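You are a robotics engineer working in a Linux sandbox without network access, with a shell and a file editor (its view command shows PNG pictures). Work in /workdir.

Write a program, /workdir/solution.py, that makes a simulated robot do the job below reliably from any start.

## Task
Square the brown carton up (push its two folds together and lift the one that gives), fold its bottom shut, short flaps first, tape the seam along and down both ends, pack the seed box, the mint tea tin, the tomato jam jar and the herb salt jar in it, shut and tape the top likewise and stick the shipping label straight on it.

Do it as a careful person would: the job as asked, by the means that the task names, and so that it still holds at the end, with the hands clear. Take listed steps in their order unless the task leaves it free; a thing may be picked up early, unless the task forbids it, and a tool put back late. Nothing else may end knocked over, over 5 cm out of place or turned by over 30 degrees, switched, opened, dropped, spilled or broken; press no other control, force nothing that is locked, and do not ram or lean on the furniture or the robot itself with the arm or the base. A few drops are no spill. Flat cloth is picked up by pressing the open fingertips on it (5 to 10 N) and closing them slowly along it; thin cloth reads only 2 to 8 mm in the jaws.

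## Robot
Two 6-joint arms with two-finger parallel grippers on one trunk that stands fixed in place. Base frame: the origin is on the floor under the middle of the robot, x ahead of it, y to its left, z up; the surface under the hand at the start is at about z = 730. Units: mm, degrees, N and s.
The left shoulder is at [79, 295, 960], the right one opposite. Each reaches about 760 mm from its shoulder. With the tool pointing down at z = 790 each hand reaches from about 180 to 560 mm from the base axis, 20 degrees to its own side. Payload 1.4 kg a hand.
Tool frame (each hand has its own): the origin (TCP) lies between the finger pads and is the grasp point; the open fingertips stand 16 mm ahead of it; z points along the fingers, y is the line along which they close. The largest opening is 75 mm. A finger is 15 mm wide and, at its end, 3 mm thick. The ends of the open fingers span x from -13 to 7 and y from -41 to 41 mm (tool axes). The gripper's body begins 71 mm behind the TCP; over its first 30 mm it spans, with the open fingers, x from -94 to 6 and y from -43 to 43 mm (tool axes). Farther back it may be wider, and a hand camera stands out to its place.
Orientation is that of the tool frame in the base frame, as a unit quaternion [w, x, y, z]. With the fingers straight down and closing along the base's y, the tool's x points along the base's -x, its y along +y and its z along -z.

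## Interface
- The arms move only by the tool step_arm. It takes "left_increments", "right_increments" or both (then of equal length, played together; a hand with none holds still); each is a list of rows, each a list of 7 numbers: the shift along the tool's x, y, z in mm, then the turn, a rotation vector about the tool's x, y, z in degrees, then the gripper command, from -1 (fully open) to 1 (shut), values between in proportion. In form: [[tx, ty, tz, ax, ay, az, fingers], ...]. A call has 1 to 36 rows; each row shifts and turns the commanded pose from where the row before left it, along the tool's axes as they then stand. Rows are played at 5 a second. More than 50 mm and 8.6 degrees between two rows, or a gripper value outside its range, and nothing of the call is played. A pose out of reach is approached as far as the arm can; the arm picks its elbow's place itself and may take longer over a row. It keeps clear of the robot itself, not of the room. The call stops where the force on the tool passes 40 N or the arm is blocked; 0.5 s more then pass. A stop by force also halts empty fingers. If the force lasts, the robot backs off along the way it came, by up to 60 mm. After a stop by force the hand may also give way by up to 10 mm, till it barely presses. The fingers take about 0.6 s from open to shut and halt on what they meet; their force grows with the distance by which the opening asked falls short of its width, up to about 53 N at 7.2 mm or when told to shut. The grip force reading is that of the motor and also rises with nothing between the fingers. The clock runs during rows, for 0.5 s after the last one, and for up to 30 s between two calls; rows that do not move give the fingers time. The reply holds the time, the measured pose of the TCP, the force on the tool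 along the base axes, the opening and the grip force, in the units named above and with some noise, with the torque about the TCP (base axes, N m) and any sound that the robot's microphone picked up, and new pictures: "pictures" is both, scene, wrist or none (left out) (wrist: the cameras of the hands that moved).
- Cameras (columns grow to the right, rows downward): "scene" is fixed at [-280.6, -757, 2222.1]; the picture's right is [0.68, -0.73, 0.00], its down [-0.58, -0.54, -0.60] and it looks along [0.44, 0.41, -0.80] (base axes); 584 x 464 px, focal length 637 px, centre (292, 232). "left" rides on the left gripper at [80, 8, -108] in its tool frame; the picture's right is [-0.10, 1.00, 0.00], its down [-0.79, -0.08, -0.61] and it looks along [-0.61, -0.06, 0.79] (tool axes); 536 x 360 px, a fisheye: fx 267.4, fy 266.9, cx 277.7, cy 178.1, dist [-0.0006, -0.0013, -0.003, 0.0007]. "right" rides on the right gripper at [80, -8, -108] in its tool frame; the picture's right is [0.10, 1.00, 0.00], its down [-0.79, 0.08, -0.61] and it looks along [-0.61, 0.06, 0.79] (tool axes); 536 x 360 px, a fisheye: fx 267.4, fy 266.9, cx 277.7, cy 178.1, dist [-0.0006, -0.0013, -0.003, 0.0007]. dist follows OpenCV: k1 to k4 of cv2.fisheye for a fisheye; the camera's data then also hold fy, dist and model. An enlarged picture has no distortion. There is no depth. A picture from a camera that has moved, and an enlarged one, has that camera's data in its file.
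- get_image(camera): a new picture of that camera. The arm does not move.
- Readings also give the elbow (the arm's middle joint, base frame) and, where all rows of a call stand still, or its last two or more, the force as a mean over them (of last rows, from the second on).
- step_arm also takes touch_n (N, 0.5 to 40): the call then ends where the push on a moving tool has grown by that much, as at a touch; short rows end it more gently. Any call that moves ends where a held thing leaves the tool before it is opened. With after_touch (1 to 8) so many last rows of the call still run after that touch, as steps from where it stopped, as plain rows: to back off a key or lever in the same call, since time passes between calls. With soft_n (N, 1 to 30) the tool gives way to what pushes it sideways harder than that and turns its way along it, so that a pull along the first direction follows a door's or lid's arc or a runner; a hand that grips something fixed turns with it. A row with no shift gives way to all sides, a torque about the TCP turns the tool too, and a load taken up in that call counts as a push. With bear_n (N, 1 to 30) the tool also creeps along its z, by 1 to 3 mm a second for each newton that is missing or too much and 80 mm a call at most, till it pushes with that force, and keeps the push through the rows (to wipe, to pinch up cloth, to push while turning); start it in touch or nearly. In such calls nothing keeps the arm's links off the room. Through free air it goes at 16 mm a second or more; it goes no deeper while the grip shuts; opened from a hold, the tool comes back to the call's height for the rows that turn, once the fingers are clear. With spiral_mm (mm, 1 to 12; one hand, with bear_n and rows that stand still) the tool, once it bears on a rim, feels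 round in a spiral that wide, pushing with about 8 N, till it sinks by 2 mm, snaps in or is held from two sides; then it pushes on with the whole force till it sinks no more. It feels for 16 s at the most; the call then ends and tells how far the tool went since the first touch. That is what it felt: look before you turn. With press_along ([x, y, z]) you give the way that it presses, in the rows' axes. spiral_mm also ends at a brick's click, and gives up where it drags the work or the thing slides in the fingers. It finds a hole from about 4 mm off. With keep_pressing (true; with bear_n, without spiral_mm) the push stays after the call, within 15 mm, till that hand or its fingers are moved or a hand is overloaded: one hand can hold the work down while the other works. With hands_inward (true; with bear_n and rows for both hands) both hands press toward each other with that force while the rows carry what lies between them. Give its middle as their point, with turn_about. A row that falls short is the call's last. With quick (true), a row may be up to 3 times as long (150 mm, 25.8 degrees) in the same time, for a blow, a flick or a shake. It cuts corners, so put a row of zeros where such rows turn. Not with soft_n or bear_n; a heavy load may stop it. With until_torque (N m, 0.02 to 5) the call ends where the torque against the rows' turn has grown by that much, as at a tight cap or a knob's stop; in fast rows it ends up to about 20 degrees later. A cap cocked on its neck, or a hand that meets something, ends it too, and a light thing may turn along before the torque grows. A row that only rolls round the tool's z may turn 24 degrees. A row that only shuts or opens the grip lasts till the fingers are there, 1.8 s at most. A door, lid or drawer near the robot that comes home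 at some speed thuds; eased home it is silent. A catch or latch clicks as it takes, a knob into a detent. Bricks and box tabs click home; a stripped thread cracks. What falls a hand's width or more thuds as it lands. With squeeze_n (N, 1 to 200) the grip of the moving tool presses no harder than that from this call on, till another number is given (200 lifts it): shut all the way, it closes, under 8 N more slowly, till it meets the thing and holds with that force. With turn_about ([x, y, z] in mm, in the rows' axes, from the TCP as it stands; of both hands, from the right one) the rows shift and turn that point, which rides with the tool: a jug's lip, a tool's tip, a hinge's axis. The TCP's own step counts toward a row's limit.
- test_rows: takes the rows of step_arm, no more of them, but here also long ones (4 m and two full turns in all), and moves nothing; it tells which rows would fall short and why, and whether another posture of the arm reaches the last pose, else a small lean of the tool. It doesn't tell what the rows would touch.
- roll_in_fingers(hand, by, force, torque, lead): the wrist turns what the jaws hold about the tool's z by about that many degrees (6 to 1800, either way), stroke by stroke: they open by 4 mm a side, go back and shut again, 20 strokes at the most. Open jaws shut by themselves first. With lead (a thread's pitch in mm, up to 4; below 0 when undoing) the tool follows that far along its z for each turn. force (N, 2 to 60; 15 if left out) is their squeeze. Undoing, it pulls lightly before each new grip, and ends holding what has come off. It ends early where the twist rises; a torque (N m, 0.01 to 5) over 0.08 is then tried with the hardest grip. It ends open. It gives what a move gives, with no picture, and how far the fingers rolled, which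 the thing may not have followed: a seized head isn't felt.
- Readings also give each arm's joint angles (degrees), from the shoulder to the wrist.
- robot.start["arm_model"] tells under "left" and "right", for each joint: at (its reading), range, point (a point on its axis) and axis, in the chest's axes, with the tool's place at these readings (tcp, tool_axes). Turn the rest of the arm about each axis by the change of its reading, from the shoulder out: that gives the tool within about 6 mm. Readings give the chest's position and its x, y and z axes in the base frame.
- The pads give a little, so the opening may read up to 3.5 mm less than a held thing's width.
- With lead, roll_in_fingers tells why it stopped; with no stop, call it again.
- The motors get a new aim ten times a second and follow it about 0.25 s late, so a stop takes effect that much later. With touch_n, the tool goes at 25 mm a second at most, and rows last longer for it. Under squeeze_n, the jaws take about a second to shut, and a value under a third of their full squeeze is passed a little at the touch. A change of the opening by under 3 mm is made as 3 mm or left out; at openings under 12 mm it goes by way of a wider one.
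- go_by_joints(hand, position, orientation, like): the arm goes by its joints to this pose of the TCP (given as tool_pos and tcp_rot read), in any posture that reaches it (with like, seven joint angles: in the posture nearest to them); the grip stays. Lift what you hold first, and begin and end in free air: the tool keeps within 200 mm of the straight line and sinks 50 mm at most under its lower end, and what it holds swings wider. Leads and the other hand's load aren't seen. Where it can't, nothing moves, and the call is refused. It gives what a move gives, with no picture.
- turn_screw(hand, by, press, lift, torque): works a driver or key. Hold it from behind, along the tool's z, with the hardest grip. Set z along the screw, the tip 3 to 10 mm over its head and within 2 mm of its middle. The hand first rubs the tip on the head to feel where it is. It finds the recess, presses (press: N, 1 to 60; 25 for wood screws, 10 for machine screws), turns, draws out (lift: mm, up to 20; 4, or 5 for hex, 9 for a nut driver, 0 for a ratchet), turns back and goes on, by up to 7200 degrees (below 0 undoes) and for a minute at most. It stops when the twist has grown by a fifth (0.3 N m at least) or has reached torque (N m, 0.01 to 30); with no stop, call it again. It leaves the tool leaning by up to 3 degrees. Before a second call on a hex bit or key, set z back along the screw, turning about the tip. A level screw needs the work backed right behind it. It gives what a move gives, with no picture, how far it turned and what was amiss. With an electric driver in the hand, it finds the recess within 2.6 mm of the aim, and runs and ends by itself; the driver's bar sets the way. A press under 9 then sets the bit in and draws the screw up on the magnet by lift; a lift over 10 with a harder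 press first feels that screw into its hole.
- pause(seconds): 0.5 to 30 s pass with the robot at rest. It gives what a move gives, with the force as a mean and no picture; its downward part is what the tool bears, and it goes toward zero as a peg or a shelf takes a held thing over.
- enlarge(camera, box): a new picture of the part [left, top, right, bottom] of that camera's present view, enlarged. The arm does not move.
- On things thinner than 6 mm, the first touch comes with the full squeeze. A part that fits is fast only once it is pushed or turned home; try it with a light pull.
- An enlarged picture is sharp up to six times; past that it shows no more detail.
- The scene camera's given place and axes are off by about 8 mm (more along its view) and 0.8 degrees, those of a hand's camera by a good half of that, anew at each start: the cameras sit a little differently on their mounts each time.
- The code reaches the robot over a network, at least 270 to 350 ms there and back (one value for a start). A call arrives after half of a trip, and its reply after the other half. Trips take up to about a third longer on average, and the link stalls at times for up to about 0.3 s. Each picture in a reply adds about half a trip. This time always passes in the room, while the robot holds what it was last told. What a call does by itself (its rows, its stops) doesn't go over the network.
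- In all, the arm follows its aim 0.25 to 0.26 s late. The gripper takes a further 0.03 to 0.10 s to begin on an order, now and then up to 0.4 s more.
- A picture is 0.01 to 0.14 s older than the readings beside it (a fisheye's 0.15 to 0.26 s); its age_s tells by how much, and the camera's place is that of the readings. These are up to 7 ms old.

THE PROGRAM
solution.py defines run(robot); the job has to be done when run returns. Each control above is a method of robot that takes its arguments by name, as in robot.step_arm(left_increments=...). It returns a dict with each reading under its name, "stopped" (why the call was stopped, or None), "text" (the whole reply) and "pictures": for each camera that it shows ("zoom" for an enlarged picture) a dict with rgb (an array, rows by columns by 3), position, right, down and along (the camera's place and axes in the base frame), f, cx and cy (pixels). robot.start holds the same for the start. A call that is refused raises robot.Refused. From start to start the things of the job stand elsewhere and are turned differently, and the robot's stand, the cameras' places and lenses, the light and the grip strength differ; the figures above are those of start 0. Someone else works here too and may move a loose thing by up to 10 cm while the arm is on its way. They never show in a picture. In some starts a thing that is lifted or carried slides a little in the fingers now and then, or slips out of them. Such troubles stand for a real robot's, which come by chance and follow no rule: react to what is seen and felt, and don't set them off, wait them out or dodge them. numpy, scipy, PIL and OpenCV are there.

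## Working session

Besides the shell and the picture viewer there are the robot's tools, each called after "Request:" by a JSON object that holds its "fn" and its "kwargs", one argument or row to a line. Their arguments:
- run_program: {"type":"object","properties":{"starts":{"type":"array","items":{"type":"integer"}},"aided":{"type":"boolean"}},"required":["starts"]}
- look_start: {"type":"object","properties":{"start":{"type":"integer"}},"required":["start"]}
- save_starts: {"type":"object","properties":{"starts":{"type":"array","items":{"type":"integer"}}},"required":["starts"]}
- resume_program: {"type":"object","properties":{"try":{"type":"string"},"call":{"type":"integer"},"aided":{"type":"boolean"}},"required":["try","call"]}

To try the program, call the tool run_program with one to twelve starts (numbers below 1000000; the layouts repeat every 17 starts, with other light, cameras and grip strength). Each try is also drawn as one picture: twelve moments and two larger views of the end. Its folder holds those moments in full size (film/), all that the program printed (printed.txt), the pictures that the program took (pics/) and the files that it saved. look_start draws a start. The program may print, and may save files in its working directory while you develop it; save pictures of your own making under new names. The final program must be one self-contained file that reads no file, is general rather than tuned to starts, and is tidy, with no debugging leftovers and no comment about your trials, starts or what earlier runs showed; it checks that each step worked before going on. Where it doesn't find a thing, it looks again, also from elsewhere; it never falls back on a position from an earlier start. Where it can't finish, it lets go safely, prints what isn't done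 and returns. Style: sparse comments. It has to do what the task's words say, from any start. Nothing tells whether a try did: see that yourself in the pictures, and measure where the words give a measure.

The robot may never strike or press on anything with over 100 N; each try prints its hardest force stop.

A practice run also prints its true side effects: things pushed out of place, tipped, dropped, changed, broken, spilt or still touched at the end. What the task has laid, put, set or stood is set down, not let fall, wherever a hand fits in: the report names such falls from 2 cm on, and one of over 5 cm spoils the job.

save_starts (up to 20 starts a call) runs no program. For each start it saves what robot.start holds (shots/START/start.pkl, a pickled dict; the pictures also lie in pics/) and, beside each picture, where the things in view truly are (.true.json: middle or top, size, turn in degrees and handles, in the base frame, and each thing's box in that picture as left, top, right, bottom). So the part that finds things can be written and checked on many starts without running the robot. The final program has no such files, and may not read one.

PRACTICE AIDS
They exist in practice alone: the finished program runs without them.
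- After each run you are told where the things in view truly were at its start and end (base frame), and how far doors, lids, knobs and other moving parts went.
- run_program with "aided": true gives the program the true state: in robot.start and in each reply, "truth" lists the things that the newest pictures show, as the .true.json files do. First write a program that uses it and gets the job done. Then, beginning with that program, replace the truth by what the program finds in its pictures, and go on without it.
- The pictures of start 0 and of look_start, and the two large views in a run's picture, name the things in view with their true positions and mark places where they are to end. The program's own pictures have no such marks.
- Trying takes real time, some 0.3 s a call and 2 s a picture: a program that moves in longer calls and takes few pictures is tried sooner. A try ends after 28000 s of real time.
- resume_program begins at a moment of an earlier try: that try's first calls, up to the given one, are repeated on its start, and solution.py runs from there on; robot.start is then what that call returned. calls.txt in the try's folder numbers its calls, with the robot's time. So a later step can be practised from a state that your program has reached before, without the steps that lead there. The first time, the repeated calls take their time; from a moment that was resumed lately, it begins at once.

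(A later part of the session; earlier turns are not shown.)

```bash
cd /workdir; cat src/h_items.py src/j_tape.py src/k_job.py
```

```text
# ---------------------------------------------------------------- the items

UNDER = block((0, 1500), (-1000, 1000), (600, TABLE - 9))
FLOOR = TABLE + 2 * CARD
HOLDS = [(tilt, depth) for depth in (14, 8, 3) for tilt in (0, 10, -10, 22, -18, 35, -26, 45, 53)]

# Where the items go in the carton, and by how much they may lean outwards as they are set down on an edge.
SLOTS = {SEED: ((46,), (0, 5), (20, 24)), JAM: ((0, 10), (-72, -78), (0, 8, 14)), TIN: ((0, 10), (74, 78), (0, 8, 14)), SALT: ((-14,), (0, 6, -6), (0, 6))}
Transfer = namedtuple('Transfer', 'ease hand tilt z pick put level', defaults=[None] * 6)


def size_of(parts):
    return np.ptp(corners_of(parts), axis=0)


def bearing_of(hand, place):
    return np.degrees(np.arctan2(place[1] - 300 * SIDE[hand], place[0] - 60))


def grip_azimuths(parts, yaw):
    """The directions in which the hand may lean with its jaws across the thing's narrow side."""
    length, width, _ = size_of(parts)
    if len(parts[0].outline) > 4 and abs(parts[0].T[2, 2]) > 0.9:
        return list(range(0, 360, 15))
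    return [yaw + turn for turn in (0, 180) * int(width < length + 3) + (90, 270) * int(length < width + 3)]


def grips(hand, spot, z, tilt, lifts, level=TABLE):
    """Poses over the spot (x, y, azimuth, lean); high up the tool leans outwards, as the wrist must."""
    bearing, lean = bearing_of(hand, spot), sum(spot[3:])
    side = np.sign(sin(bearing - spot[2]))
    T = frame(*spot[:3], level) @ pose(-25 * side * Y, rot(X, side * lean)) @ pose((0, 25 * side, z), pointing(0, tilt))
    return [pose(T[:3, 3] + up * Z, rot(rot(Z, bearing) @ Y, min(lean - max(up - 90, 0) / 7, 0)) @ T[:3, :3]) for up in lifts]


def lifts_over(level):
    return (0, 20, 45, 75) + (110, 150, 190) * (level > TABLE)


def reaching(hand, C, x, y, azimuth, lean, *grip):
    return grips(hand, (*planar(C @ frame(x, y, azimuth)), lean), *grip)


PACKING = Task([
    Reach('right', lambda C, _: [T for k in ((5, 76, -90, 8, 58, -18), (5, -76, 90, 8, 58, -18), (46, 0, 90, 20, 27, 0)) for T in reaching('right', C, *k, (0, 75, 190), FLOOR)], (0,), 60),
    *(Reach(h, lambda C, azimuth, h=h: reaching(h, C, -20, 195, azimuth, 0, 45, 0, (0, 75)), (0, 45, -45), 75) for h in SIDE), *CARRYING.values(),
], (0, -8, 8), ys=(-119, 255))


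class Handling(Planning):
    def free_spots(self, name, taken=EMPTY):
        """Places on bare table with room for an item and for the fingers around it."""
        return [s for s in self.vacant(self.ground, name, 62) if not len(taken) or spacing(np.array([(*s[:2], TABLE + 30, 58)]), taken) > 0]

    def picks(self, name, hand, place, plan, floor=-np.inf):
        shape = self.known[name].parts
        azimuths = sorted(grip_azimuths(shape, place[2]), key=lambda a: abs(wrap(a - bearing_of(hand, place))))
        reach = Reach(hand, lambda _, spot: grips(hand, spot, plan.z, plan.tilt, (0, 35, 75)),
                      [(*place[:2], a) for a in azimuths], min(size_of(shape)[:2].min() + 20, 75))
        return self.ease(reach, None, self.obstacles(name) + [UNDER], floor)

    def puts(self, name, hand, spots, level):
        """For each way to hold the item, the best of the spots to set it down on."""
        size, plans = size_of(self.known[name].parts), []
        for k, (tilt, depth) in enumerate(HOLDS):
            z = max(size[2] - depth, 22)
            reach = Reach(hand, lambda _, spot: grips(hand, spot, z, tilt, lifts_over(level), level), spots, size[:2].min() + 7)
            easy, put = self.ease(reach, None, self.obstacles(name) + [UNDER], max([p.ease - 3 for p in plans], default=-np.inf) if level > TABLE else 0)
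            if put is not None:
                plans.append(Transfer(min(easy, 5.5) - 0.04 * k, hand, tilt, z, None, put, level))
        return sorted(plans, key=lambda plan: -plan.ease)

    def with_pick(self, name, plans):
        best = Transfer(-np.inf)
        for plan in plans:
            if plan.ease > best.ease:
                easy, pick = self.picks(name, plan.hand, self.known[name].place, plan, best.ease)
                best = best if pick is None else plan._replace(ease=min(easy, plan.ease), pick=pick)
        return best

    def find_again(self, name, views, hand):
        """Find a thing at its known place, near it, or else anywhere."""
        old = self.known[name]
        seen = examine(old.parts, old.place, views)
        if seen.score < 0.42:
            views = views + self.look(hand, around(old.place, 120, 40) + 30 * Z, 2, (260, 380))
            seen = max(examine(old.parts, old.place, views), self.search(name, views, around(old.place, 150), True), key=lambda s: s.score)
        return self.note(name, seen) if seen.score > 0.4 else self.seek(name, views, True)

    def transfer(self, name, plan):
        """Carry an item as planned; False if it is not where the plan took it to be."""
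        hand, arm, old = plan.hand, self.arms[plan.hand], self.known[name]
        size, width = size_of(old.parts), size_of(old.parts)[:2].min()
        self.park(OTHER[hand])
        self.travel(hand, grips(hand, plan.pick, plan.z, plan.tilt, [75])[0], min(width + 20, 75), hold=2)
        self.find_again(name, [self.view(hand)], hand)
        seen = self.known[name]
        azimuth = min(grip_azimuths(seen.parts, seen.place[2]), key=lambda a: abs(wrap(a - plan.pick[2])))
        if seen.parts is not old.parts or distance((*seen.place[:2], wrap(azimuth - plan.pick[2])), (*plan.pick[:2], 0)) > 20:
            return False
        pick = grips(hand, (*seen.place[:2], azimuth), plan.z, plan.tilt, (0, 20, 45, 75))
        put = grips(hand, plan.put, plan.z, plan.tilt, lifts_over(plan.level), plan.level)
        if gap(arm.now(), pick[-1])[0] > 30:
            self.travel(hand, pick[-1])
        self.known[name] = seen._replace(score=0)
        self.move(**{hand: pick[2::-1]}, mm=14, hold=2)
        self.jaws(hand, 0, hold=4, squeeze_n=35)
        arm.carried = np.array([(*apply(inv(pick[0]), corners_of(self.things.pop(name)).mean(0)), size.max() / 2 + 5)])
        try:
            self.check_grip(hand, width)
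            self.move(**{hand: pick[-1]}, mm=15)
            self.set_down(hand, put, width)
        except Slipped:
            self.known[name] = seen._replace(place=vec(*self.tip(hand)[:2], 0), score=0)
            self.let_loose(hand, width, put[-1])
            raise
        except Trouble:
            self.move(**{hand: [T for T in put if T[2, 3] > self.tip(hand, 0 * Z)[2]] or arm.now()}, mm=15)
            self.set_down(hand, pick, width)
            self.let_loose(hand, width, *pick[1:])
            raise
        self.known[name] = seen._replace(place=vec(*plan.put[:2], seen.place[2] + plan.put[2] - azimuth))
        self.things[name] = placed(seen.parts, frame(*self.known[name].place, plan.level))
        self.let_loose(hand, width, *put[1:])
        return True

    def set_down(self, hand, poses, width):
        self.travel(hand, poses[-1], hold=1, speed=0.8)
        self.check_grip(hand, width)
        self.move(**{hand: poses[:0:-1]}, mm=15, hold=1)
        self.move(**{hand: poses[0]}, mm=6, hold=2)
        if self.tip(hand, 0 * Z)[2] > poses[0][2, 3] + 12:
            raise Trouble('the hand does not get down')

    def let_loose(self, hand, width, *way_up):
        self.jaws(hand, min(width + 9, 75))
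        self.arms[hand].release()
        if len(way_up) > 1:
            self.move(**{hand: list(way_up)}, mm=18)
        else:
            self.rise(hand, by=np.clip(way_up[0][2, 3] - self.tip(hand, 0 * Z)[2], 0, 150))

    def check_grip(self, hand, width):
        if abs(self.width(hand) + 1 - width) > 6:
            raise Slipped(f'the jaws read {self.width(hand)} mm')

    def draw_near(self, name):
        """Drag an item that is too far off to be gripped, with a fingertip on its top."""
        seen, parts, ways = self.known[name], self.obstacles(name), []
        top = vec(*seen.place[:2], TABLE + size_of(seen.parts)[2])

        def stroke(toward, turn, tilt, roll, short):
            R, back = pointing(toward, tilt, roll), rot(Z, toward + turn) @ -X
            return [touch(pose(), top + short * rot(Z, toward) @ -X + way * back + up * Z, R, TIP, drag * back - force * Z)
                    for way, up, force, drag in ((0, 55, 0, 0), (0, 0, 0, 0), (0, 0, 6, 0), (80, 0, 6, 3), (80, 0, 0, 0), (80, 55, 0, 0))]

        for hand, turn in itertools.product(SIDE, (0, 20, -20, 40, -40)):
            toward = bearing_of(hand, top)
            options = list(itertools.product([toward], [turn], (45, 55, 65), (90, -90), (0, 10)))
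            easy, option = self.ease(Reach(hand, lambda _, o: stroke(*o), options), None, parts)
            lane = np.array([(*apply(frame(*top[:2], toward + turn), (-way, 0, 15)), 38) for way in (40, 80)])
            ways.append((min(easy, clearance(lane, parts) / 2) - abs(turn) / 40, hand, option))
        _, hand, option = max(ways)
        aims = stroke(*option)
        self.park(OTHER[hand])
        self.travel(hand, aims[0], 0)
        self.move(**{hand: aims[1:3]}, mm=8, hold=2)
        self.move(**{hand: aims[3:]}, mm=7)
        self.note(name, seen._replace(place=vec(*apply(aims[3].T, TIP)[:2], seen.place[2])))
        self.jaws(hand, 75, hold=0)
        self.find_again(name, self.look(hand, around(self.known[name].place, 60, 30) + 20 * Z), hand)

    def bring(self, name, choose):
        """Make the transfers that choose() plans until it plans none."""
        for _ in range(10):
            if self.known[name].score == 0:
                self.recover(name)
            plan = choose()
            if plan is None:
                return
            try:
                if plan.pick is None or plan.ease < -1:
                    self.draw_near(name)
                elif self.transfer(name, plan) and plan.level > TABLE:
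                    self.packed[name] = plan
            except Trouble as trouble:
                print(f'{name}: {trouble}')
        raise Trouble(f'the {name} could not be moved')

    def recover(self, name):
        """Find an item that fell."""
        place = self.known[name].place
        self.seek(name, self.look('left' if place[1] > 0 else 'right', around(place, 120, 40) + 20 * Z, 2), True)

    def clear_room(self):
        taken = self.work_room()

        def choose():
            if clearance(taken, self.things[name]) > 10:
                return None
            near = sorted(self.free_spots(name, taken), key=lambda s: np.linalg.norm(s[:2] - self.known[name].place[:2]))
            spots = [(*s[:2], bearing_of('left', s) + turn) for s in near[:40:2] for turn in (0, 50, -50)]
            return self.with_pick(name, self.puts(name, 'left', spots, TABLE))

        for name in sorted(ITEMS, key=lambda n: -self.known[n].place[1]):
            self.bring(name, choose)

    def hand_over(self, name, packing):
        """The left hand's transfer to a spot from which the right hand can pack the item."""
        offset, spots = grip_azimuths(self.known[name].parts, 0)[0], []
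        for s in sorted(self.free_spots(name), key=lambda s: np.hypot(s[0] - 60, s[1] + 300) + 0.3 * np.hypot(s[0] - 60, s[1] - 300))[:60]:
            for azimuth in bearing_of('left', s) + vec(0, 45, -45):
                if len(spots) < 24 and self.picks(name, 'right', (*s[:2], azimuth - offset), packing, 5)[1]:
                    spots.append((*s[:2], azimuth))
        return self.with_pick(name, self.puts(name, 'left', spots, TABLE))

    def pack(self):
        def plan():
            xs, ys, leans = SLOTS[name]
            spots = [(*s[:2], self.box[2] + side + turn, lean) for lean in leans for turn in (0, 8, -8) for side in (90, -90) for s in apply(frame(*self.box[:3]), grid(xs, ys))]
            plans = self.puts(name, 'right', spots, FLOOR)
            direct = self.with_pick(name, plans)
            return direct if direct.ease > min(plans[0].ease - 0.7, ENOUGH) else self.hand_over(name, plans[0])

        def choose():
            if name in self.packed:
                return None
            before, chosen = self.box, plan()
            if chosen.level == FLOOR and distance(self.locate_standing(before), before) > 3:
                return plan()
            return chosen

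        for name in SLOTS:
            self.bring(name, choose)


# ---------------------------------------------------------------- tape

GUN_WEIGHT, GUN_CENTRE, HANDLE = 4.5, vec(10, 0, 29), vec(0, 22, 34)


def gun_grip(tilt):
    """The grip for moving the gun about on the table, with the camera towards the handle's end."""
    return pose((-70, -17, 27), pointing(0, tilt))


def gun_reach(grip_of, options, *frames):
    return Reach('right', lambda _, o: [shifted(G @ grip_of(o), up * Z) for G in frames for up in (0, 80)], options, 50)


class Taping(Building):
    def gun_frame(self):
        return frame(*self.known['gun'].place) @ self.known['gun'].parts[0].T

    def take_gun(self, grip):
        """Grip the gun where it lies; False if it is not where it was taken to be."""
        G = self.gun_frame()
        self.travel('right', shifted(G @ grip, 85 * Z), 60, hold=2)
        self.find_again('gun', self.glance(corners_of(self.things['gun']), ['right']), 'right')
        if max(np.divide(gap(G, self.gun_frame()), (20, 10))) > 1:
            return False
        G = self.gun_frame()
        self.move(right=[shifted(G @ grip, 40 * Z), G @ grip], mm=15, hold=2)
        self.jaws('right', 45, 35, 27, 20, 10, 0, squeeze_n=200)
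        del self.things['gun']
        self.grip = grip
        self.right.load, self.right.carried = [(GUN_WEIGHT * Z, apply(inv(grip), GUN_CENTRE))], balls_at(inv(grip), GUN_BALLS)
        self.check_handle()
        return True

    def check_handle(self):
        self.check_grip('right', abs(self.grip[:3, 1]) @ HANDLE)

    def put_gun(self, G, opening):
        T = G @ self.grip
        self.move(right=shifted(T, 12 * Z), mm=15, hold=1)
        self.move(right=T, mm=5, hold=1)
        self.check_handle()
        self.right.release()
        self.move(right=T, hold=1)
        self.jaws('right', opening)
        return T

    def lay_gun(self, place):
        T = self.put_gun(frame(*place), 55)
        self.note('gun', Seen(GUN, vec(*place), 1))
        self.move(right=shifted(T, 85 * Z), mm=18)

    def roll_gun(self):
        """Set a fallen gun down so far rolled that it tips a quarter turn towards its proper side."""
        G, parts = self.gun_frame(), self.obstacles('gun') + [UNDER]
        down = np.round(-G[2, :3])
        P = resting(GUN, rot(X, -102) @ rot(Z, -21) if down[2] else rot(X, -42 * down[1]))[0].T
        holds = [pose((-60, -17, 28), axes(down, s * X) @ rot(Y, t)) for t in (0, 15, -15) for s in (1, -1)]
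        holds = [grip for grip in holds if clearance(balls_at(grip, hand_balls(40)), GUN[1:]) > 3]
        picks = [(self.ease(gun_reach(lambda g: g, [grip], G), None, parts)[0], grip) for grip in holds]
        middle, best = apply(frame(*self.gun_home), 0 * Z), (-np.inf,)
        for place in grid(middle[0] + np.arange(-40, 81, 40), middle[1] + np.arange(-40, 81, 40), range(0, 360, 20)):
            F = frame(*place) @ P
            balls = balls_at(F, GUN_BALLS)
            room = min((clearance(balls, parts[:-1]) - 45) / 3, (balls[:, 0].min() - self.edge - 25) / 3)
            for easy, grip in picks:
                if min(room, easy) > best[0]:
                    way = lambda *_: [F @ grip, shifted(F @ grip, 60 * Z), F @ grip @ pose(-70 * Z)]
                    best = max(best, (min(room, easy, self.ease(Reach('right', way, opening=70), None, parts, best[0])[0]), F, grip), key=lambda b: b[0])
        _, F, grip = best
        if self.take_gun(grip):
            self.rise('right', by=60, mm=12)
            self.travel('right', shifted(F @ grip, 60 * Z), speed=0.7)
            T = self.put_gun(F, 70)
            self.move(right=[T @ pose(-70 * Z), shifted(T @ pose(-70 * Z), 60 * Z)], mm=8)
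            self.look_for_gun(apply(F, GUN_CENTRE))

    def look_for_gun(self, place):
        self.things['gun'] = placed([cylinder(160, (0, 110), None)], frame(*place[:2], 0))
        spots = around(place, 150, 50) + 20 * Z
        self.seek('gun', self.look('right', spots, 3, (300, 420)) + [self.overview(spots)], True)

    def shift_gun(self, place):
        G, goal = frame(*self.known['gun'].place), frame(*place)
        grip = gun_grip(self.ease(gun_reach(gun_grip, (0, 12, 24, 34), G, goal), None, self.obstacles('gun'))[1])
        if self.take_gun(grip):
            self.gun_rest = place
            self.move(right=shifted(self.right.now(), 15 * Z), mm=8)
            self.lay_gun(place)

    def ready_place(self):
        """Where the gun has to lie to be taken with the camera towards its roller, as taping needs."""
        here, parts, best = self.known['gun'].place, self.obstacles('gun'), (-np.inf, None)
        G = frame(*here)
        places = [planar(shifted(G @ frame(-20, 0, wrap(yaw - here[2]), 0) @ pose(20 * X), (dx, dy, 0)))
                  for dx, dy, yaw in grid(range(-150, 91, 30), range(-60, 121, 30), range(0, 81, 8))]
        for place in [here] + sorted(places, key=lambda p: distance(p, here)):
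            cost, F = distance(place, here) / 80 + 3 * (place is not here), frame(*place)
            least = min(AMPLE, clearance(balls_at(F, GUN_BALLS), parts) / 3, (place[0] - self.edge - 75) / 3, (place[1] - self.gun_home[1] + 45) / 3)
            for reach in (gun_reach(lambda _: GUN_GRIP, [0], F), gun_reach(gun_grip, (0, 12, 24, 34), F))[:1 + (place is not here)]:
                if least - cost > best[0]:
                    least = min(least, self.ease(reach, None, parts, best[0] + cost)[0])
            best = max(best, (least - cost, place), key=lambda b: b[0])
        return best[1]

    def with_gun(self, action):
        """Repeat the action until it reports success, picking the gun up again if it falls."""
        for _ in range(12):
            if 'gun' not in self.things and not len(self.right.carried):
                place = apply(self.right.now() @ inv(self.grip), GUN_CENTRE)
                self.jaws('right', 60, hold=1)
                self.rise('right', by=max(TABLE + 170 - self.tip('right')[2], 20))
                self.look_for_gun(place)
            if self.attempt(action if self.known['gun'].parts is GUN or len(self.right.carried) else self.roll_gun):
                return
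        raise Trouble('the tape gun could not be handled')

    def fetch_gun(self):
        if not len(self.right.carried):
            place = self.ready_place()
            if distance(place, self.known['gun'].place) > 1:
                return self.shift_gun(place)
            if not self.take_gun(GUN_GRIP):
                return False
            self.gun_rest = self.known['gun'].place
            self.move(right=shifted(self.right.now(), 50 * Z), mm=12)
        if self.grip is not GUN_GRIP:
            return not self.return_gun()
        self.travel('right', roller_at(self.crease_frame(), -185, -35, 115), hold=3, speed=0.7)
        self.check_handle()
        return True

    def return_gun(self):
        if len(self.right.carried):
            self.travel('right', shifted(frame(*self.gun_rest) @ self.grip, 50 * Z), speed=0.7)
            self.lay_gun(self.gun_rest)
        return True

    def gun_back_home(self):
        self.return_gun()
        off = np.subtract(self.known['gun'].place, self.gun_home)
        if np.linalg.norm(off[:2]) < 20 and abs(wrap(off[2])) < 10:
            return True
        self.shift_gun(self.gun_home)
        self.find_again('gun', self.glance(corners_of(self.things['gun']), ['right']), 'right')

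    def hearing(self, sound):
        return any(sound in s for s in self.heard)

    def lay_tape(self):
        """One strip, up the right end, along the seam and down the left end; True if it ran through uncut."""
        C = self.crease_frame()
        tilt, way = self.option(BRIDGING, C), self.option(PINNING, C)
        roller = lambda y, z, slope, along=0, down=0: roller_at(C, y, z, slope, (along, -down), self.grip)
        reached = lambda: apply(inv(C), self.tip('right', apply(inv(self.grip), ROLLER)))[1:] - (0, CARD)
        self.travel('left', bridge(C, 75, tilt), 75)
        self.move(left=[bridge(C, 45, tilt), bridge(C, 22, tilt, 3)], mm=8)
        self.move(left=[bridge(C, 10, tilt, 10), bridge(C, 0, tilt, 21)], mm=6, hold=2, openings={'left': (70, 64, 58, 52, 46, 40)})
        self.move(right=roller(-150, -60, 120), mm=15, deg=4, hold=1)
        self.move(right=[roller(-130.5, -60, 120), roller(-130.5, -60, 120, 6)], mm=5, hold=2)
        self.heard = []
        self.move(right=[roller(-130.5, -30, 118, 5), roller(-130.5, -14, 115, 3)], mm=8, deg=4, hold=1)
        self.move(right=[roller(*k) for k in ((-129, 2, 112, 2), (-120, 11, 106, 2, 1), (-108, 12, 98, 2, 5))], mm=4, deg=4, hold=1)
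        self.move(right=[roller(y, 12, 85, 0, 9) for y in (-90, -60, -30)], mm=7, deg=3, hold=2)
        self.move(left=[bridge(C, 0, tilt), bridge(C, 45, tilt)], mm=12)
        self.move(left=corner_pin(C, 40, way), openings={'left': [0]})
        self.move(left=[corner_pin(C, 8, way), corner_pin(C, -2, way)], mm=8, hold=2)
        self.move(left=corner_pin(C, self.tip('left')[2] - C[2, 3] - CARD - 2, way, 11), mm=8, hold=1)
        self.move(right=[roller(35, 12, 70, 0, 8), roller(90, 11, 42, 0, 6)], mm=10, deg=4, hold=2)
        lag, level = reached() - (90, 0)
        for y in range(122, 160, 7):
            self.move(right=roller(y - lag, min(level, 12) + 3, 39, 0, 4), mm=6, hold=2)
            if reached()[1] < level - 5:
                break
        self.move(right=[roller(max(reached()[0], 132), -12, 39), roller(130, -14, 39, -4, 1)], mm=5, hold=2)
        self.move(right=roller(130, -45, 39, -5, 1), mm=5)
        whole, self.heard = self.hearing('rip') and not self.hearing('snap'), []
        self.move(right=roller(130, -58, 39, -5, 1), mm=5, hold=2)
        for slope in (54, 60, 66):
            self.move(right=roller(130, -58, slope, -5, 1), mm=5, deg=4, hold=2)
            if self.hearing('snap') or not whole:
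                break
        self.move(right=[roller(162, -50, slope), roller(162, 40, 75)], mm=15, deg=4)
        self.move(right=roller(-190, 45, 110), left=[corner_pin(C, 30, way), corner_pin(C, 70, way)])
        return whole

    def tape(self):
        for _ in range(3):
            self.settle(TAPING)
            self.park('left')
            self.with_gun(self.fetch_gun)
            whole = self.attempt(self.lay_tape)
            self.park('left')
            self.with_gun(self.return_gun)
            self.locate_standing(self.box, SHUT, TENT)
            if whole and min(self.box[4], self.box[6]) > 80:
                return
        raise Trouble('the tape does not hold')


# ---------------------------------------------------------------- the label, and the whole job

LABEL_ARC = ((18, 55), (9, 35), (3, 15), (0, 2))


def label_pin(F, up, azimuth, force=0):
    return touch(F, (42, 0, up), pointing(azimuth, 20), vec(7, 0, 16), (0, 0, -force))


class Job(Taping):
    def __init__(self, robot):
        super().__init__(robot)
        self.packed = {}

    def get_ready(self):
        self.survey()
        self.box, self.gun_home = np.r_[self.known['carton'].place, 2], self.known['gun'].place
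        self.clear_room()

    def take_label(self, tilt):
        """Pinch the label's free end and lift it off the feeder; True if it has left the feeder."""
        for _ in range(3):
            old = self.known['label']
            self.travel('left', label_pinch(frame(*old.place, TABLE + 75), tilt, -60, 60), 30, hold=2)
            views = [self.view('left')]
            found = fit(at(LABEL), old.place, views, (15, 15, 12), (18, 8, 3), 6, 'dark')
            if found.quality > 0.5 and found.points > 20 and distance(found.values, old.place) < 25:
                break
            self.seek('label', self.look('left', around(old.place, 140, 35) + 75 * Z, 2))
        F = frame(*found.values, TABLE + 75)
        self.move(left=label_pinch(F, tilt, -35, 5), hold=1)
        self.move(left=label_pinch(F, tilt), mm=8, hold=2)
        self.jaws('left', 0, hold=4, squeeze_n=200)
        self.move(left=label_pinch(F, tilt, 0, 40), mm=5)
        self.move(left=label_pinch(F, tilt, 0, 125), mm=10, hold=1)
        bed = apply(F, grid((10, 25, 40), (-20, 0, 20), [0]))
        return not np.nan_to_num(share(self.glance(bed, ()), 'dark', bed), nan=1).mean() < 0.15

    def lay_label(self, P, tilt):
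        azimuth = self.option(Reach('right', lambda _, a: [label_pin(P, 50, a), label_pin(P, 0, a, 8)], (120, 90, 150, 60)), None)
        self.move(left=label_pinch(P, tilt, 18, 100), hold=3)
        self.move(left=[label_pinch(P, tilt, *k) for k in LABEL_ARC], mm=4, hold=2)
        self.travel('right', label_pin(P, 50, azimuth), 0)
        self.move(right=[label_pin(P, 0, azimuth), label_pin(P, 0, azimuth, 10)], mm=8, hold=1)
        self.move(left=label_pinch(P, tilt, 0, 7), hold=3, openings={'left': [10]})
        self.move(left=label_pinch(P, tilt, -25, 8), mm=4, hold=1)
        self.move(left=label_pinch(P, tilt, -45, 40), mm=8)
        self.move(right=label_pin(P, 70, azimuth), mm=12)
        self.park('right')
        self.move(left=label_press(P, -48, 25), openings={'left': [50]})
        for x in (-48, -20, 10, 45):
            self.move(left=[label_press(P, x, 12), label_press(P, x, 0), label_press(P, x, 0, 8), label_press(P, x, 0), label_press(P, x, 12)], mm=6)
        self.rise('left')

    def stick_label(self):
        self.settle(LABELLING, leeway=1)
        side, tilt = self.option(SEATING, self.crease_frame())
        if not any(self.attempt(self.take_label, tilt) for _ in range(3)):
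            raise Trouble('the label does not come off its feeder')
        P = label_seat(self.crease_frame(), side)
        self.attempt(self.lay_label, P, tilt)
        self.park(*SIDE, clear_of=corners_of(self.things['carton']))
        face = lambda v: placed(LABEL, frame(*v, P[2, 3] - 75))
        views = self.glance(corners_of(face(planar(P)))) + self.look('left', corners_of(face(planar(P))))
        found = fit(face, planar(P), views, (15, 15, 12), (18, 8, 3), 6, 'card tape')
        if found.quality < 0.4 or abs(wrap(found.values[2] - planar(P)[2])) > 10:
            raise Trouble('the label does not lie straight')

    def let_go(self):
        for action in (self.return_gun, partial(self.park, 'left'), partial(self.park, 'right')):
            with suppress(Trouble):
                self.attempt(action)

    def steps(self):
        return [
            ('find the things and make room', self.get_ready),
            ('square the carton up', self.square_up),
            ('stand it bottom up', self.stand_up),
            ('fold the bottom shut', self.fold_shut),
            ('tape the bottom', self.tape),
            ('turn the carton upright', self.turn_over),
            ('pack the items', self.fill),
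            ('fold the top shut', self.fold_shut),
            ('tape the top', self.tape),
            ('put the tape gun back', partial(self.with_gun, self.gun_back_home)),
            ('stick the label on', self.stick_label),
        ]


def run(robot):
    job = Job(robot)
    steps = job.steps()
    try:
        while steps:
            steps[0][1]()
            del steps[0]
    except Exception as trouble:
        print(f'Stopped: {trouble}. Not done: {", ".join(what for what, _ in steps)}.')
    job.let_go()
```

```bash
cd /workdir; sed -n 60,273p src/b_arm.py; sed -n 1,213p src/e_look.py
```

```text
        self.errors = np.array(e)
        self.base_error = self.base @ pose(e[:3], spin(e[3:6] - Y)) @ inv(self.base)
        self.joint_error = self.errors[6:12]
        self.camera = shifted(self.mount, e[12:15]) @ pose(R=spin(e[15:18]))

    def chain(self, q):
        R, p, joints = np.eye(3), np.zeros(3), []
        for point, axis, angle in zip(self.points, self.joint_axes, q - vec(0, 0, 90, 0, 90, 0)):
            pivot = R @ point + p
            joints.append((pivot, R @ axis))
            R = R @ rot(axis, angle)
            p = pivot - R @ point
        return pose(p, R) @ self.tool, joints

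    def solve(self, T):
        """Joint angles for a pose as read, and how many degrees they keep from the limits."""
        s, x, z = SIDE[self.name], T[:3, 0], T[:3, 2]
        w = T[:3, 3] - 166.3 * z - 44 * x - vec(60, 300 * s, 960)
        azimuth = np.arctan2(w[1], w[0])
        out, across = vec(np.cos(azimuth), np.sin(azimuth), 0), vec(-np.sin(azimuth), np.cos(azimuth), 0)
        pitch = np.arctan2(-z[2], z @ out)
        pitch += 2 * np.pi * (pitch < -0.75 * np.pi)
        ahead, under = out * np.cos(pitch) - Z * np.sin(pitch), -out * np.sin(pitch) - Z * np.cos(pitch)
        yaw = np.arcsin(np.clip(z @ across, -1, 1))
        roll = np.arctan2(-under @ T[:3, 1], under @ x)
        r, h = (w - 74 * ahead) @ out - 20, (w - 74 * ahead)[2]
        reach = np.hypot(r, h)
        bend = np.arccos(np.clip((reach ** 2 - 264 ** 2 - 252.24 ** 2) / (2 * 264 * 252.24), -1, 1))
        shoulder = np.arctan2(r, h) - np.arctan2(252.24 * np.sin(bend), 264 + 252.24 * np.cos(bend))
        q = np.degrees([-s * azimuth, shoulder, bend, pitch - shoulder - bend, s * yaw, -s * roll]) + vec(0, 0, 13.76, 76.24, 90, 0)
        return q, min((q - Q_LOW).min(), (Q_HIGH - q).min(), (516 - reach) / 2)

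    def torques(self, q, loads):
        T, joints = self.chain(q)
        pivots, directions = map(np.array, zip(*joints))
        return sum((np.cross(apply(T, at) - pivots, f) * directions).sum(1) for f, at in loads) / 1000

    def sag(self, q):
        return SAG * self.torques(q, [(-Z, (-44, 0, -110))])

    def true(self, q, sag=None):
        return self.base_error @ self.chain(q + self.joint_error + (self.sag(q) if sag is None else sag))[0]

    def now(self):
        return self.true(self.solve(self.read)[0])

    def joints_for(self, aim):
        """Joint angles to command so that the soft joints end at the aim, and their margin."""
        aim = aim if isinstance(aim, Aim) else Aim(aim)
        q, margin = self.solve(inv(self.base_error) @ aim.T)
        loads = [(f, at) for f, at in self.load + [aim[1:]] if any(f)]
        q = q - self.joint_error - self.sag(q) + (np.degrees(self.torques(q, loads) / JOINT_STIFFNESS) if loads else 0)
        return q, min(margin + 2, (q - Q_LOW).min(), (Q_HIGH - q).min()) if q[2] > 30 else min(margin, 2)

    def lead(self, q):
        """By how much to aim beyond the next stop q, to make up for friction."""
        self.slack, self.last_stop = np.clip(self.slack + q - self.last_stop, -FRICTION, FRICTION), q
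        return self.slack

    def command(self, aim):
        unloaded = self.joints_for(aim.T if isinstance(aim, Aim) else aim)[0]
        return self.chain(self.joints_for(aim)[0] + self.lead(unloaded))[0]

    def balls(self, q, opening=None, carried=None):
        """Spheres (x, y, z, radius) that fill the arm, the hand and what it carries."""
        T, joints = self.true(q), self.chain(q + self.joint_error)[1]
        p = [pivot for pivot, _ in joints]
        knee = p[3] - 215 * rot(joints[2][1], 13.76) @ unit(p[3] - p[2])
        hand = np.vstack([hand_balls(self.opening if opening is None else opening), self.carried if carried is None else carried])
        wrist = pose(p[4], axes(SIDE[self.name] * joints[4][1], p[4] - p[3]))
        links = np.vstack([beads(p[1] + 0.3 * (p[2] - p[1]), p[2], 40), beads(p[2], knee, 45), beads(knee, p[3], 38), balls_at(wrist, WRIST)])
        return np.vstack([balls_at(self.base_error, links), balls_at(T, hand)])

    def balls_now(self):
        return self.balls(self.solve(self.read)[0])


def clearance(balls, parts):
    return min([(p.distance(balls[:, :3]) - balls[:, 3]).min() for p in parts], default=999)


def spacing(a, b):
    d2 = (a[:, :3] ** 2).sum(1)[:, None] + (b[:, :3] ** 2).sum(1) - 2 * a[:, :3] @ b[:, :3].T
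    return (np.sqrt(d2.clip(0)) - a[:, 3:] - b[:, 3]).min()


class Motion:
    """Moves the arms in true coordinates and keeps track of what stands on the table."""

    def __init__(self, robot):
        self.robot, self.heard, self.things = robot, [], {}
        self.arms = {h: Arm(h) for h in SIDE}
        self.left, self.right = self.arms.values()
        self.take(robot.start)
        for arm in self.arms.values():
            arm.cmd = arm.read

    def take(self, reply):
        self.reply = reply
        for h, arm in self.arms.items():
            w, *v = reply[h + '_tcp_rot']
            arm.read = pose(reply[h + '_tool_pos'], rot(unit(v), 2 * np.degrees(np.arctan2(np.linalg.norm(v), w))))
        for line in reply['text'].splitlines():
            if line.startswith('heard:'):
                self.heard += [sound.strip() for sound in line[6:].split(',')]

    def width(self, hand):
        return self.reply[hand + '_width']

    def force(self, hand):
        return vec(*self.reply.get(hand + '_mean force', self.reply[hand + '_force']))

    def play(self, paths, openings=None, **options):
        """Play commanded poses, one a row."""
        count = max(map(len, paths.values()))
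        for first in range(0, count, 36):
            rows = {h: [] for h in paths}
            for h, i in itertools.product(paths, range(first, min(first + 36, count))):
                arm, T = self.arms[h], paths[h][min(i, len(paths[h]) - 1)]
                if openings and h in openings:
                    arm.opening = openings[h][min(i, len(openings[h]) - 1)]
                mm, deg = gap(arm.cmd, T)
                T = blend(arm.cmd, T, min(1, 49 / max(mm, 1), 8.5 / max(deg, 1)))
                step, arm.cmd = inv(arm.cmd) @ T, T
                rows[h].append([*step[:3, 3].tolist(), *rotvec(step[:3, :3]).tolist(), float(1 - arm.opening / 37.5)])
            self.take(self.robot.step_arm(**{h + '_increments': r for h, r in rows.items()}, **options))
            stopped, text = self.reply['stopped'], self.reply['text']
            if stopped or 'out of reach' in text or 'would meet' in text:
                for h in paths:
                    if stopped or any(line.startswith(h) and 'short by' in line for line in text.splitlines()):
                        self.arms[h].cmd = self.arms[h].read
                if stopped:
                    raise (Slipped if 'left the tool' in stopped else Trouble)(stopped)

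    def tip(self, hand, point=TIP):
        return apply(self.arms[hand].now(), point)

    def move(self, mm=25, deg=6, hold=0, openings=None, **goals):
        """Go through the aims on straight lines, both hands in step."""
        if not goals:
            return
        goals = {h: g if isinstance(g, list) else [g] for h, g in goals.items()}
        paths, now = {h: [] for h in goals}, {h: self.arms[h].cmd for h in goals}
        for k in range(max(map(len, goals.values()))):
            to = {h: self.arms[h].command(g[min(k, len(g) - 1)]) for h, g in goals.items()}
            n = int(np.ceil(max(max(np.divide(gap(now[h], to[h]), (mm, deg))) for h in goals) + 0.01))
            for h in goals:
                paths[h] += [blend(now[h], to[h], (i + 1) / n) for i in range(n)]
            now = to
        self.play({h: p + p[-1:] * hold for h, p in paths.items()}, openings)

    def jaws(self, hand, *openings, hold=3, **options):
        self.play({hand: [self.arms[hand].cmd] * (len(openings) + hold)}, {hand: openings}, **options)

    def rest(self, seconds):
        self.take(self.robot.pause(seconds=seconds))

    def rise(self, *hands, by=60, mm=20):
        self.move(mm=mm, **{h: shifted(self.arms[h].now(), by * Z) for h in hands})

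    def obstacles(self, *but):
        return [p for name, parts in self.things.items() if name not in but for p in parts]

    def room(self, hand, q, parts, other=None, opening=None):
        """The least distance of an arm at these angles from the table, the robot and the parts."""
        balls = self.arms[hand].balls(q, opening)
        least = min((balls[:, 2] - balls[:, 3]).min() - TABLE, clearance(balls, parts + BODY))
        return least if other is None else min(least, spacing(balls, other))

    def travel(self, hand, goal, opening=None, hold=0, speed=1.0):
        """Go to the aim in joint space, over or round whatever is in the way."""
        arm = self.arms[hand]
        arm.opening = arm.opening if opening is None else opening
        parts, other = self.obstacles(), self.arms[OTHER[hand]].balls_now()
        start, end = arm.solve(arm.cmd)[0], arm.joints_for(goal)[0]
        room = lambda q: self.room(hand, q, parts, other)
        need = min(25, room(start) - 3, room(end) - 3)

        def between(a, b, step):
            return list(np.linspace(a, b, int(abs(b - a).max() / step) + 2)[1:])

        def raised(q, up, back):
            T = shifted(arm.true(q), up * Z + back * unit((arm.base[:3, 3] - arm.true(q)[:3, 3]) * (1, 1, 0)))
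            return np.clip(arm.joints_for(T)[0], Q_LOW + 3, Q_HIGH - 3)

        def routes():
            yield []
            for up, back in ((50, 0), (100, 20), (170, 60), (60, 100), (240, 120)):
                a, b = raised(start, up, back), raised(end, up, back)
                yield from ([raised((start + end) / 2, up, back)], [a], [b], [a, b])
            for turn, up in itertools.product((start[0], end[0], 0, -25), (0, 100)):
                home = vec(turn, -15, 90, 70, 90, (start[5] + end[5]) / 2)
                yield [raised(start, up, 0), home, raised(end, up, 0)]

        best = -np.inf, None
        for via in routes():
            stops, least = [start, *via, end], np.inf
            for q in (q for a, b in zip(stops, stops[1:]) for q in between(a, b, 4)):
                least = min(least, room(q))
                if least < best[0]:
                    break
            best = max(best, (least, stops), key=lambda r: r[0])
            if least >= need:
                break
        if best[0] < min(need, 0) - 10:
            raise Trouble(f'the {hand} arm has no free way')
        stops = [start] + [q + arm.lead(q) for q in best[1][1:]]
        dense = [arm.chain(q)[0] for a, b in zip(stops, stops[1:]) for q in between(a, b, 0.5)]
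        length = np.cumsum([max(np.divide(gap(A, B), (40 * speed, 7.5 * speed))) for A, B in zip([arm.cmd] + dense, dense)])
        t = np.linspace(0, 1, int(length[-1] * 1.2) + 3)[1:]
        rows = np.searchsorted(length, length[-1] * (t - 0.35 * sin(360 * t) / np.pi / 2)).clip(max=len(dense) - 1)
        self.play({hand: [dense[i] for i in rows[:-1]] + dense[-1:] * (hold + 1)})


# ---------------------------------------------------------------- looking

# A thing's shape as it rests, its place (x, y, yaw) and how sure that is.
Seen = namedtuple('Seen', 'parts place score')
NOTHING = Seen(None, None, 0)


def around(place, radius, step=12):
    offsets = np.arange(-radius, radius + 1, step)
    return grid(place[0] + offsets, place[1] + offsets)


def facing(views, parts):
    return [v for v in views if v.sees(corners_of(parts)).any()]


def examine(parts, place, views, slack=(20, 20, 25)):
    """Fit a loose thing near the place."""
    views = facing(views, at(parts)(place))
    if not views:
        return NOTHING
    found = fit(at(parts), place, views, slack, (18, 8, 4), 6)
    colours = filled(parts, views, vec(*found.values[:2], TABLE)[None], found.values[2])[0]
    return Seen(parts, found.values, np.sqrt(found.quality * colours) * min(found.points / 25, 1))


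def find_label(views, spots):
    best = NOTHING
    top = [block((-20, 55), (-36, 36), (74, 75), 'white')] + [block(*sides, (74, 75), 'dark') for sides in (((-20, 80), (42, 54)), ((-20, 80), (-54, -42)), ((62, 80), (-50, 50)))]
    for place in likely_places(top, views, spots, range(-90, 91, 15), 5, 15):
        found = fit(at(LABEL), place, facing(views, at(LABEL)(place)) or views, (15, 15, 12), (18, 8, 3), 6, 'dark')
        best = max(best, Seen(LABEL + FEEDER, found.values, found.quality * min(found.points / 40, 1)), key=lambda s: s.score)
    return best


class Looking(Motion):
    def __init__(self, robot):
        super().__init__(robot)
        self.dice, self.known, self.blank = np.random.default_rng(0), {}, {}
        self.correction, self.edge = pose(), 130
        pictures = robot.start['pictures']
        for h, arm in self.arms.items():
            arm.mount = arm.camera = inv(arm.read) @ View(pictures[h]).T
            self.blank[h] = View(pictures[h], arm, arm.balls_now())
        self.scene = View(pictures['scene'])

    def view(self, camera, picture=None):
        picture = picture or self.robot.get_image(camera=camera)['pictures'][camera]
        return View(picture, self.arms.get(camera), np.vstack([arm.balls_now() for arm in self.arms.values()]), self.correction if camera == 'scene' else pose())

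    def overview(self, points):
        """The scene camera's view of the points, enlarged."""
        size = vec(*self.scene.rgb.shape[1::-1])
        pixels = self.scene.project(points).clip(0, size)
        half = size * np.clip((np.ptp(pixels, axis=0) / size).max() / 2 + 0.05, 0.12, 0.5)
        middle = ((pixels.min(0) + pixels.max(0)) / 2).clip(half, size - half)
        if half[0] > 0.42 * size[0]:
            return self.view('scene')
        return self.view('scene', self.robot.enlarge(camera='scene', box=np.r_[middle - half, middle + half].astype(int).tolist())['pictures']['zoom'])

    def glance(self, points, hands=SIDE):
        """Pictures of the points from where the cameras are now."""
        views = [self.overview(points)]
        for h in hands:
            blank = self.blank[h]
            blank.T = self.arms[h].now() @ self.arms[h].camera
            if blank.sees(points).mean() > 0.2:
                views.append(self.view(h))
        return views

    def park(self, *hands, clear_of=None):
        """Take the hands back, if possible out of the scene camera's sight of the given points."""
        for h in hands:
            arm = self.arms[h]
            here = arm.solve(arm.cmd)[0]

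            def cost(q):
                if clear_of is None:
                    return abs(q[0] + 12)
                balls, rays = arm.balls(q), unit(clear_of - self.scene.T[:3, 3])
                miss = np.linalg.norm(np.cross(balls[:, None, :3] - self.scene.T[:3, 3], rays), axis=2) - balls[:, 3:]
                return (miss.min(0) < 15).mean() + abs(q[0] + 12) / 700

            q = min((vec(turn, -12, 100, 75, 90, 0) for turn in (-12, -35, -60, -85, -110)), key=cost)
            if abs(here - q).max() > 3:
                self.travel(h, arm.true(q), hold=2 * (clear_of is not None))

    def viewpoints(self, hand, points, distance):
        """Free postures from which the hand's camera sees some of the points, and which it sees."""
        arm, blank, middle = self.arms[hand], self.blank[hand], points.mean(0)
        parts, other = self.obstacles(), self.arms[OTHER[hand]].balls_now()
        bearing = np.degrees(np.arctan2(*(middle - arm.base[:3, 3])[1::-1]))
        found = []
        for _ in range(1500):
            turn, tilt, roll, u, v, away = self.dice.uniform((-75, -15, -115, -0.5, -0.5, distance[0]), (75, 65, 115, 0.5, 0.1, distance[1]))
            T = pose(R=pointing(bearing + turn, tilt, roll))
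            ray = (T @ arm.mount)[:3, :3] @ unit((u, v, 1))
            T = shifted(T, middle - ray * away - (T @ arm.mount)[:3, 3])
            q, margin = arm.joints_for(T)
            if ray[2] < -0.5 and margin > 6 and self.room(hand, q, parts, other) > 35:
                blank.T = T @ arm.mount
                sees = blank.sees(points) > 0.9
                for part in parts:
                    sees &= (part.distance(points) < 0) | ~part.blocks(blank.T[:3, 3], points)
                found.append((q, sees))
                if len(found) == 120:
                    break
        return found

    def look(self, hand, points, count=1, distance=(240, 380), variety=0.15):
        """Pictures of the points from several sides."""
        arm, options = self.arms[hand], self.viewpoints(hand, points, distance)
        here, chosen, wanted = arm.solve(arm.cmd)[0], [], np.ones(len(points))

        def worth(option):
            q, sees = option
            new = min([np.linalg.norm(q - c) for c in chosen], default=0)
            return (sees * wanted).sum() / wanted.sum() + variety * new / 100 - 0.1 * np.linalg.norm(q - here) / 100 * (not chosen)

        for _ in range(min(count, len(options))):
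            q, sees = max(options, key=worth)
            options = [o for o in options if o[0] is not q]
            chosen.append(q)
            wanted *= np.where(sees, 0.6, 1)
        views = []
        while chosen:
            here = chosen.pop(int(np.argmin([abs(q - here).max() for q in chosen])))
            self.travel(hand, arm.true(here), hold=2)
            views.append(self.view(hand))
        return views

    def note(self, name, seen):
        self.known[name], self.things[name] = seen, at(seen.parts)(seen.place)
        return frame(*seen.place)

    def vacant(self, spots, name, room=10):
        """Those of the spots that lie on the table and are not taken by another thing."""
        free = spots[:, 0] > self.edge
        for part in self.obstacles(name, 'beyond'):
            free &= part.distance(spots + 8 * Z) > room
        return spots[free]

    def search(self, name, views, spots, fallen=False):
        spots = self.vacant(spots, name)
        if name == 'label':
            return find_label(views, spots)
        upright = GUN if name == 'gun' else ITEMS[name]
        shapes = [(upright, {'gun': range(0, 360, 15), SEED: range(0, 180, 20), TIN: range(0, 90, 22)}.get(name, [0]))]
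        shapes += [(resting(upright, R), range(0, 360, 18)) for R in FALLEN[name] if fallen]
        found = [examine(parts, place, views) for parts, yaws in shapes for place in likely_places(parts, views, spots, yaws, 4)]
        return max(found, key=lambda seen: seen.score, default=NOTHING)

    def whole_table(self):
        return grid(np.arange(self.edge + 15, self.edge + 480, 14), np.arange(-760, 480, 14))

    def seek(self, name, views=(), fallen=False):
        """Find a thing anywhere on the table, with more pictures if need be."""
        views, strips = list(views), [('left', 330), ('left', 60), ('right', -200), ('right', -520)]
        expected = self.known[name].place[1] if name in self.known else -520 if name == 'gun' else 200
        strips = sorted(strips, key=lambda s: abs(s[1] - expected))
        best = self.search(name, views, self.whole_table(), fallen) if views else NOTHING
        for hand, y in strips:
            if best.score > 0.42:
                break
            self.park(OTHER[hand])
            views += self.look(hand, grid(self.edge + np.arange(40, 440, 60), y + np.arange(-150, 151, 60)), 2, (280, 420))
            best = self.search(name, views, self.whole_table(), fallen)
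        if best.score < 0.3:
            raise Trouble(f'the {name} is nowhere to be seen')
        return self.note(name, best)

    def survey(self):
        """Find the flat carton, calibrate the arms and the scene camera on it and find what stands around it."""
        first = [self.view(c, p) for c, p in self.robot.start['pictures'].items()]
        spots = grid(range(200, 620, 15), range(-360, 100, 15))
        for _ in range(3):
            guess = likely_places(FLAT, first, spots, range(-48, 49, 8))[0]
            self.things = {'all': [block((130, 1200), (-900, 900), (TABLE, 825)), block((guess[0] + 230, 1200), (-900, 200), (TABLE, 1100))]}
            rim = apply(frame(*guess), [p for p in grid(np.linspace(-130, 130, 5), np.linspace(-275, 115, 7), [15]) if max(abs(p[0]) / 130, abs(p[1] + 80) / 195) == 1])
            views = []
            for hand, ys, count in (('right', -np.arange(300, 560, 50), 1), ('left', np.arange(130, 500, 50), 2)):
                self.park(OTHER[hand], clear_of=rim)
                views += self.look(hand, rim, 6, (250, 400), 0.5)
                views += self.look(hand, grid(guess[0] + np.arange(-150, 220, 50), guess[1] + ys), count, (280, 420))
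            self.park('left', clear_of=rim)
            first = [self.view('scene')]
            flat = calibrate([self.left, self.right], views, at(FLAT), likely_places(FLAT, views, spots, range(-48, 49, 8))[0])
            if flat.quality > 0.55:
                return self.take_stock(flat.values, views, first[0])
        raise Trouble('the flat carton is nowhere to be seen')

    def take_stock(self, place, views, scene):
        self.things = {}
        C = self.note('carton', Seen(FLAT, place, 1))
        xs = np.arange(100, 450, 5)
        strip = grid(xs, range(-500, 300, 20))
        bare = np.where(np.min([p.distance(strip) for p in self.things['carton']], 0) > 25, share(views, 'plain', strip), np.nan)
        bare = np.ma.masked_invalid(bare.reshape(len(xs), -1)).mean(1).filled(0)
        self.edge = max(xs[np.cumsum(0.45 - bare).argmax()] + 3, 130)
        self.things['beyond'] = beyond(self.edge)
        spots = grid(self.edge + np.arange(48, 340, 16), np.arange(-100, 400, 16))
        ring = 48 * np.array([(cos(a), sin(a), 0) for a in range(0, 360, 45)])
        self.ground = spots[(np.nan_to_num(share(views, 'plain', spots[:, None] + ring)).min(1) > 0.45) | (spots[:, 1] < 220)]
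        for name in ('gun', 'label', *ITEMS):
            self.seek(name, views)
        parts = [p for name in ('carton', 'gun', *ITEMS) for p in self.things[name]]
        moved = lambda v: C @ pose(v[:3], spin(v[3:])) @ inv(C)
        error = fit(lambda v: placed(parts, moved(v)), np.zeros(6), [scene], (15, 15, 12, 0.8, 0.8, 2), (45, 20, 10, 5), 6)
        self.correction = inv(moved(error.values))
        self.scene.T = self.correction @ self.scene.T
        return error
```

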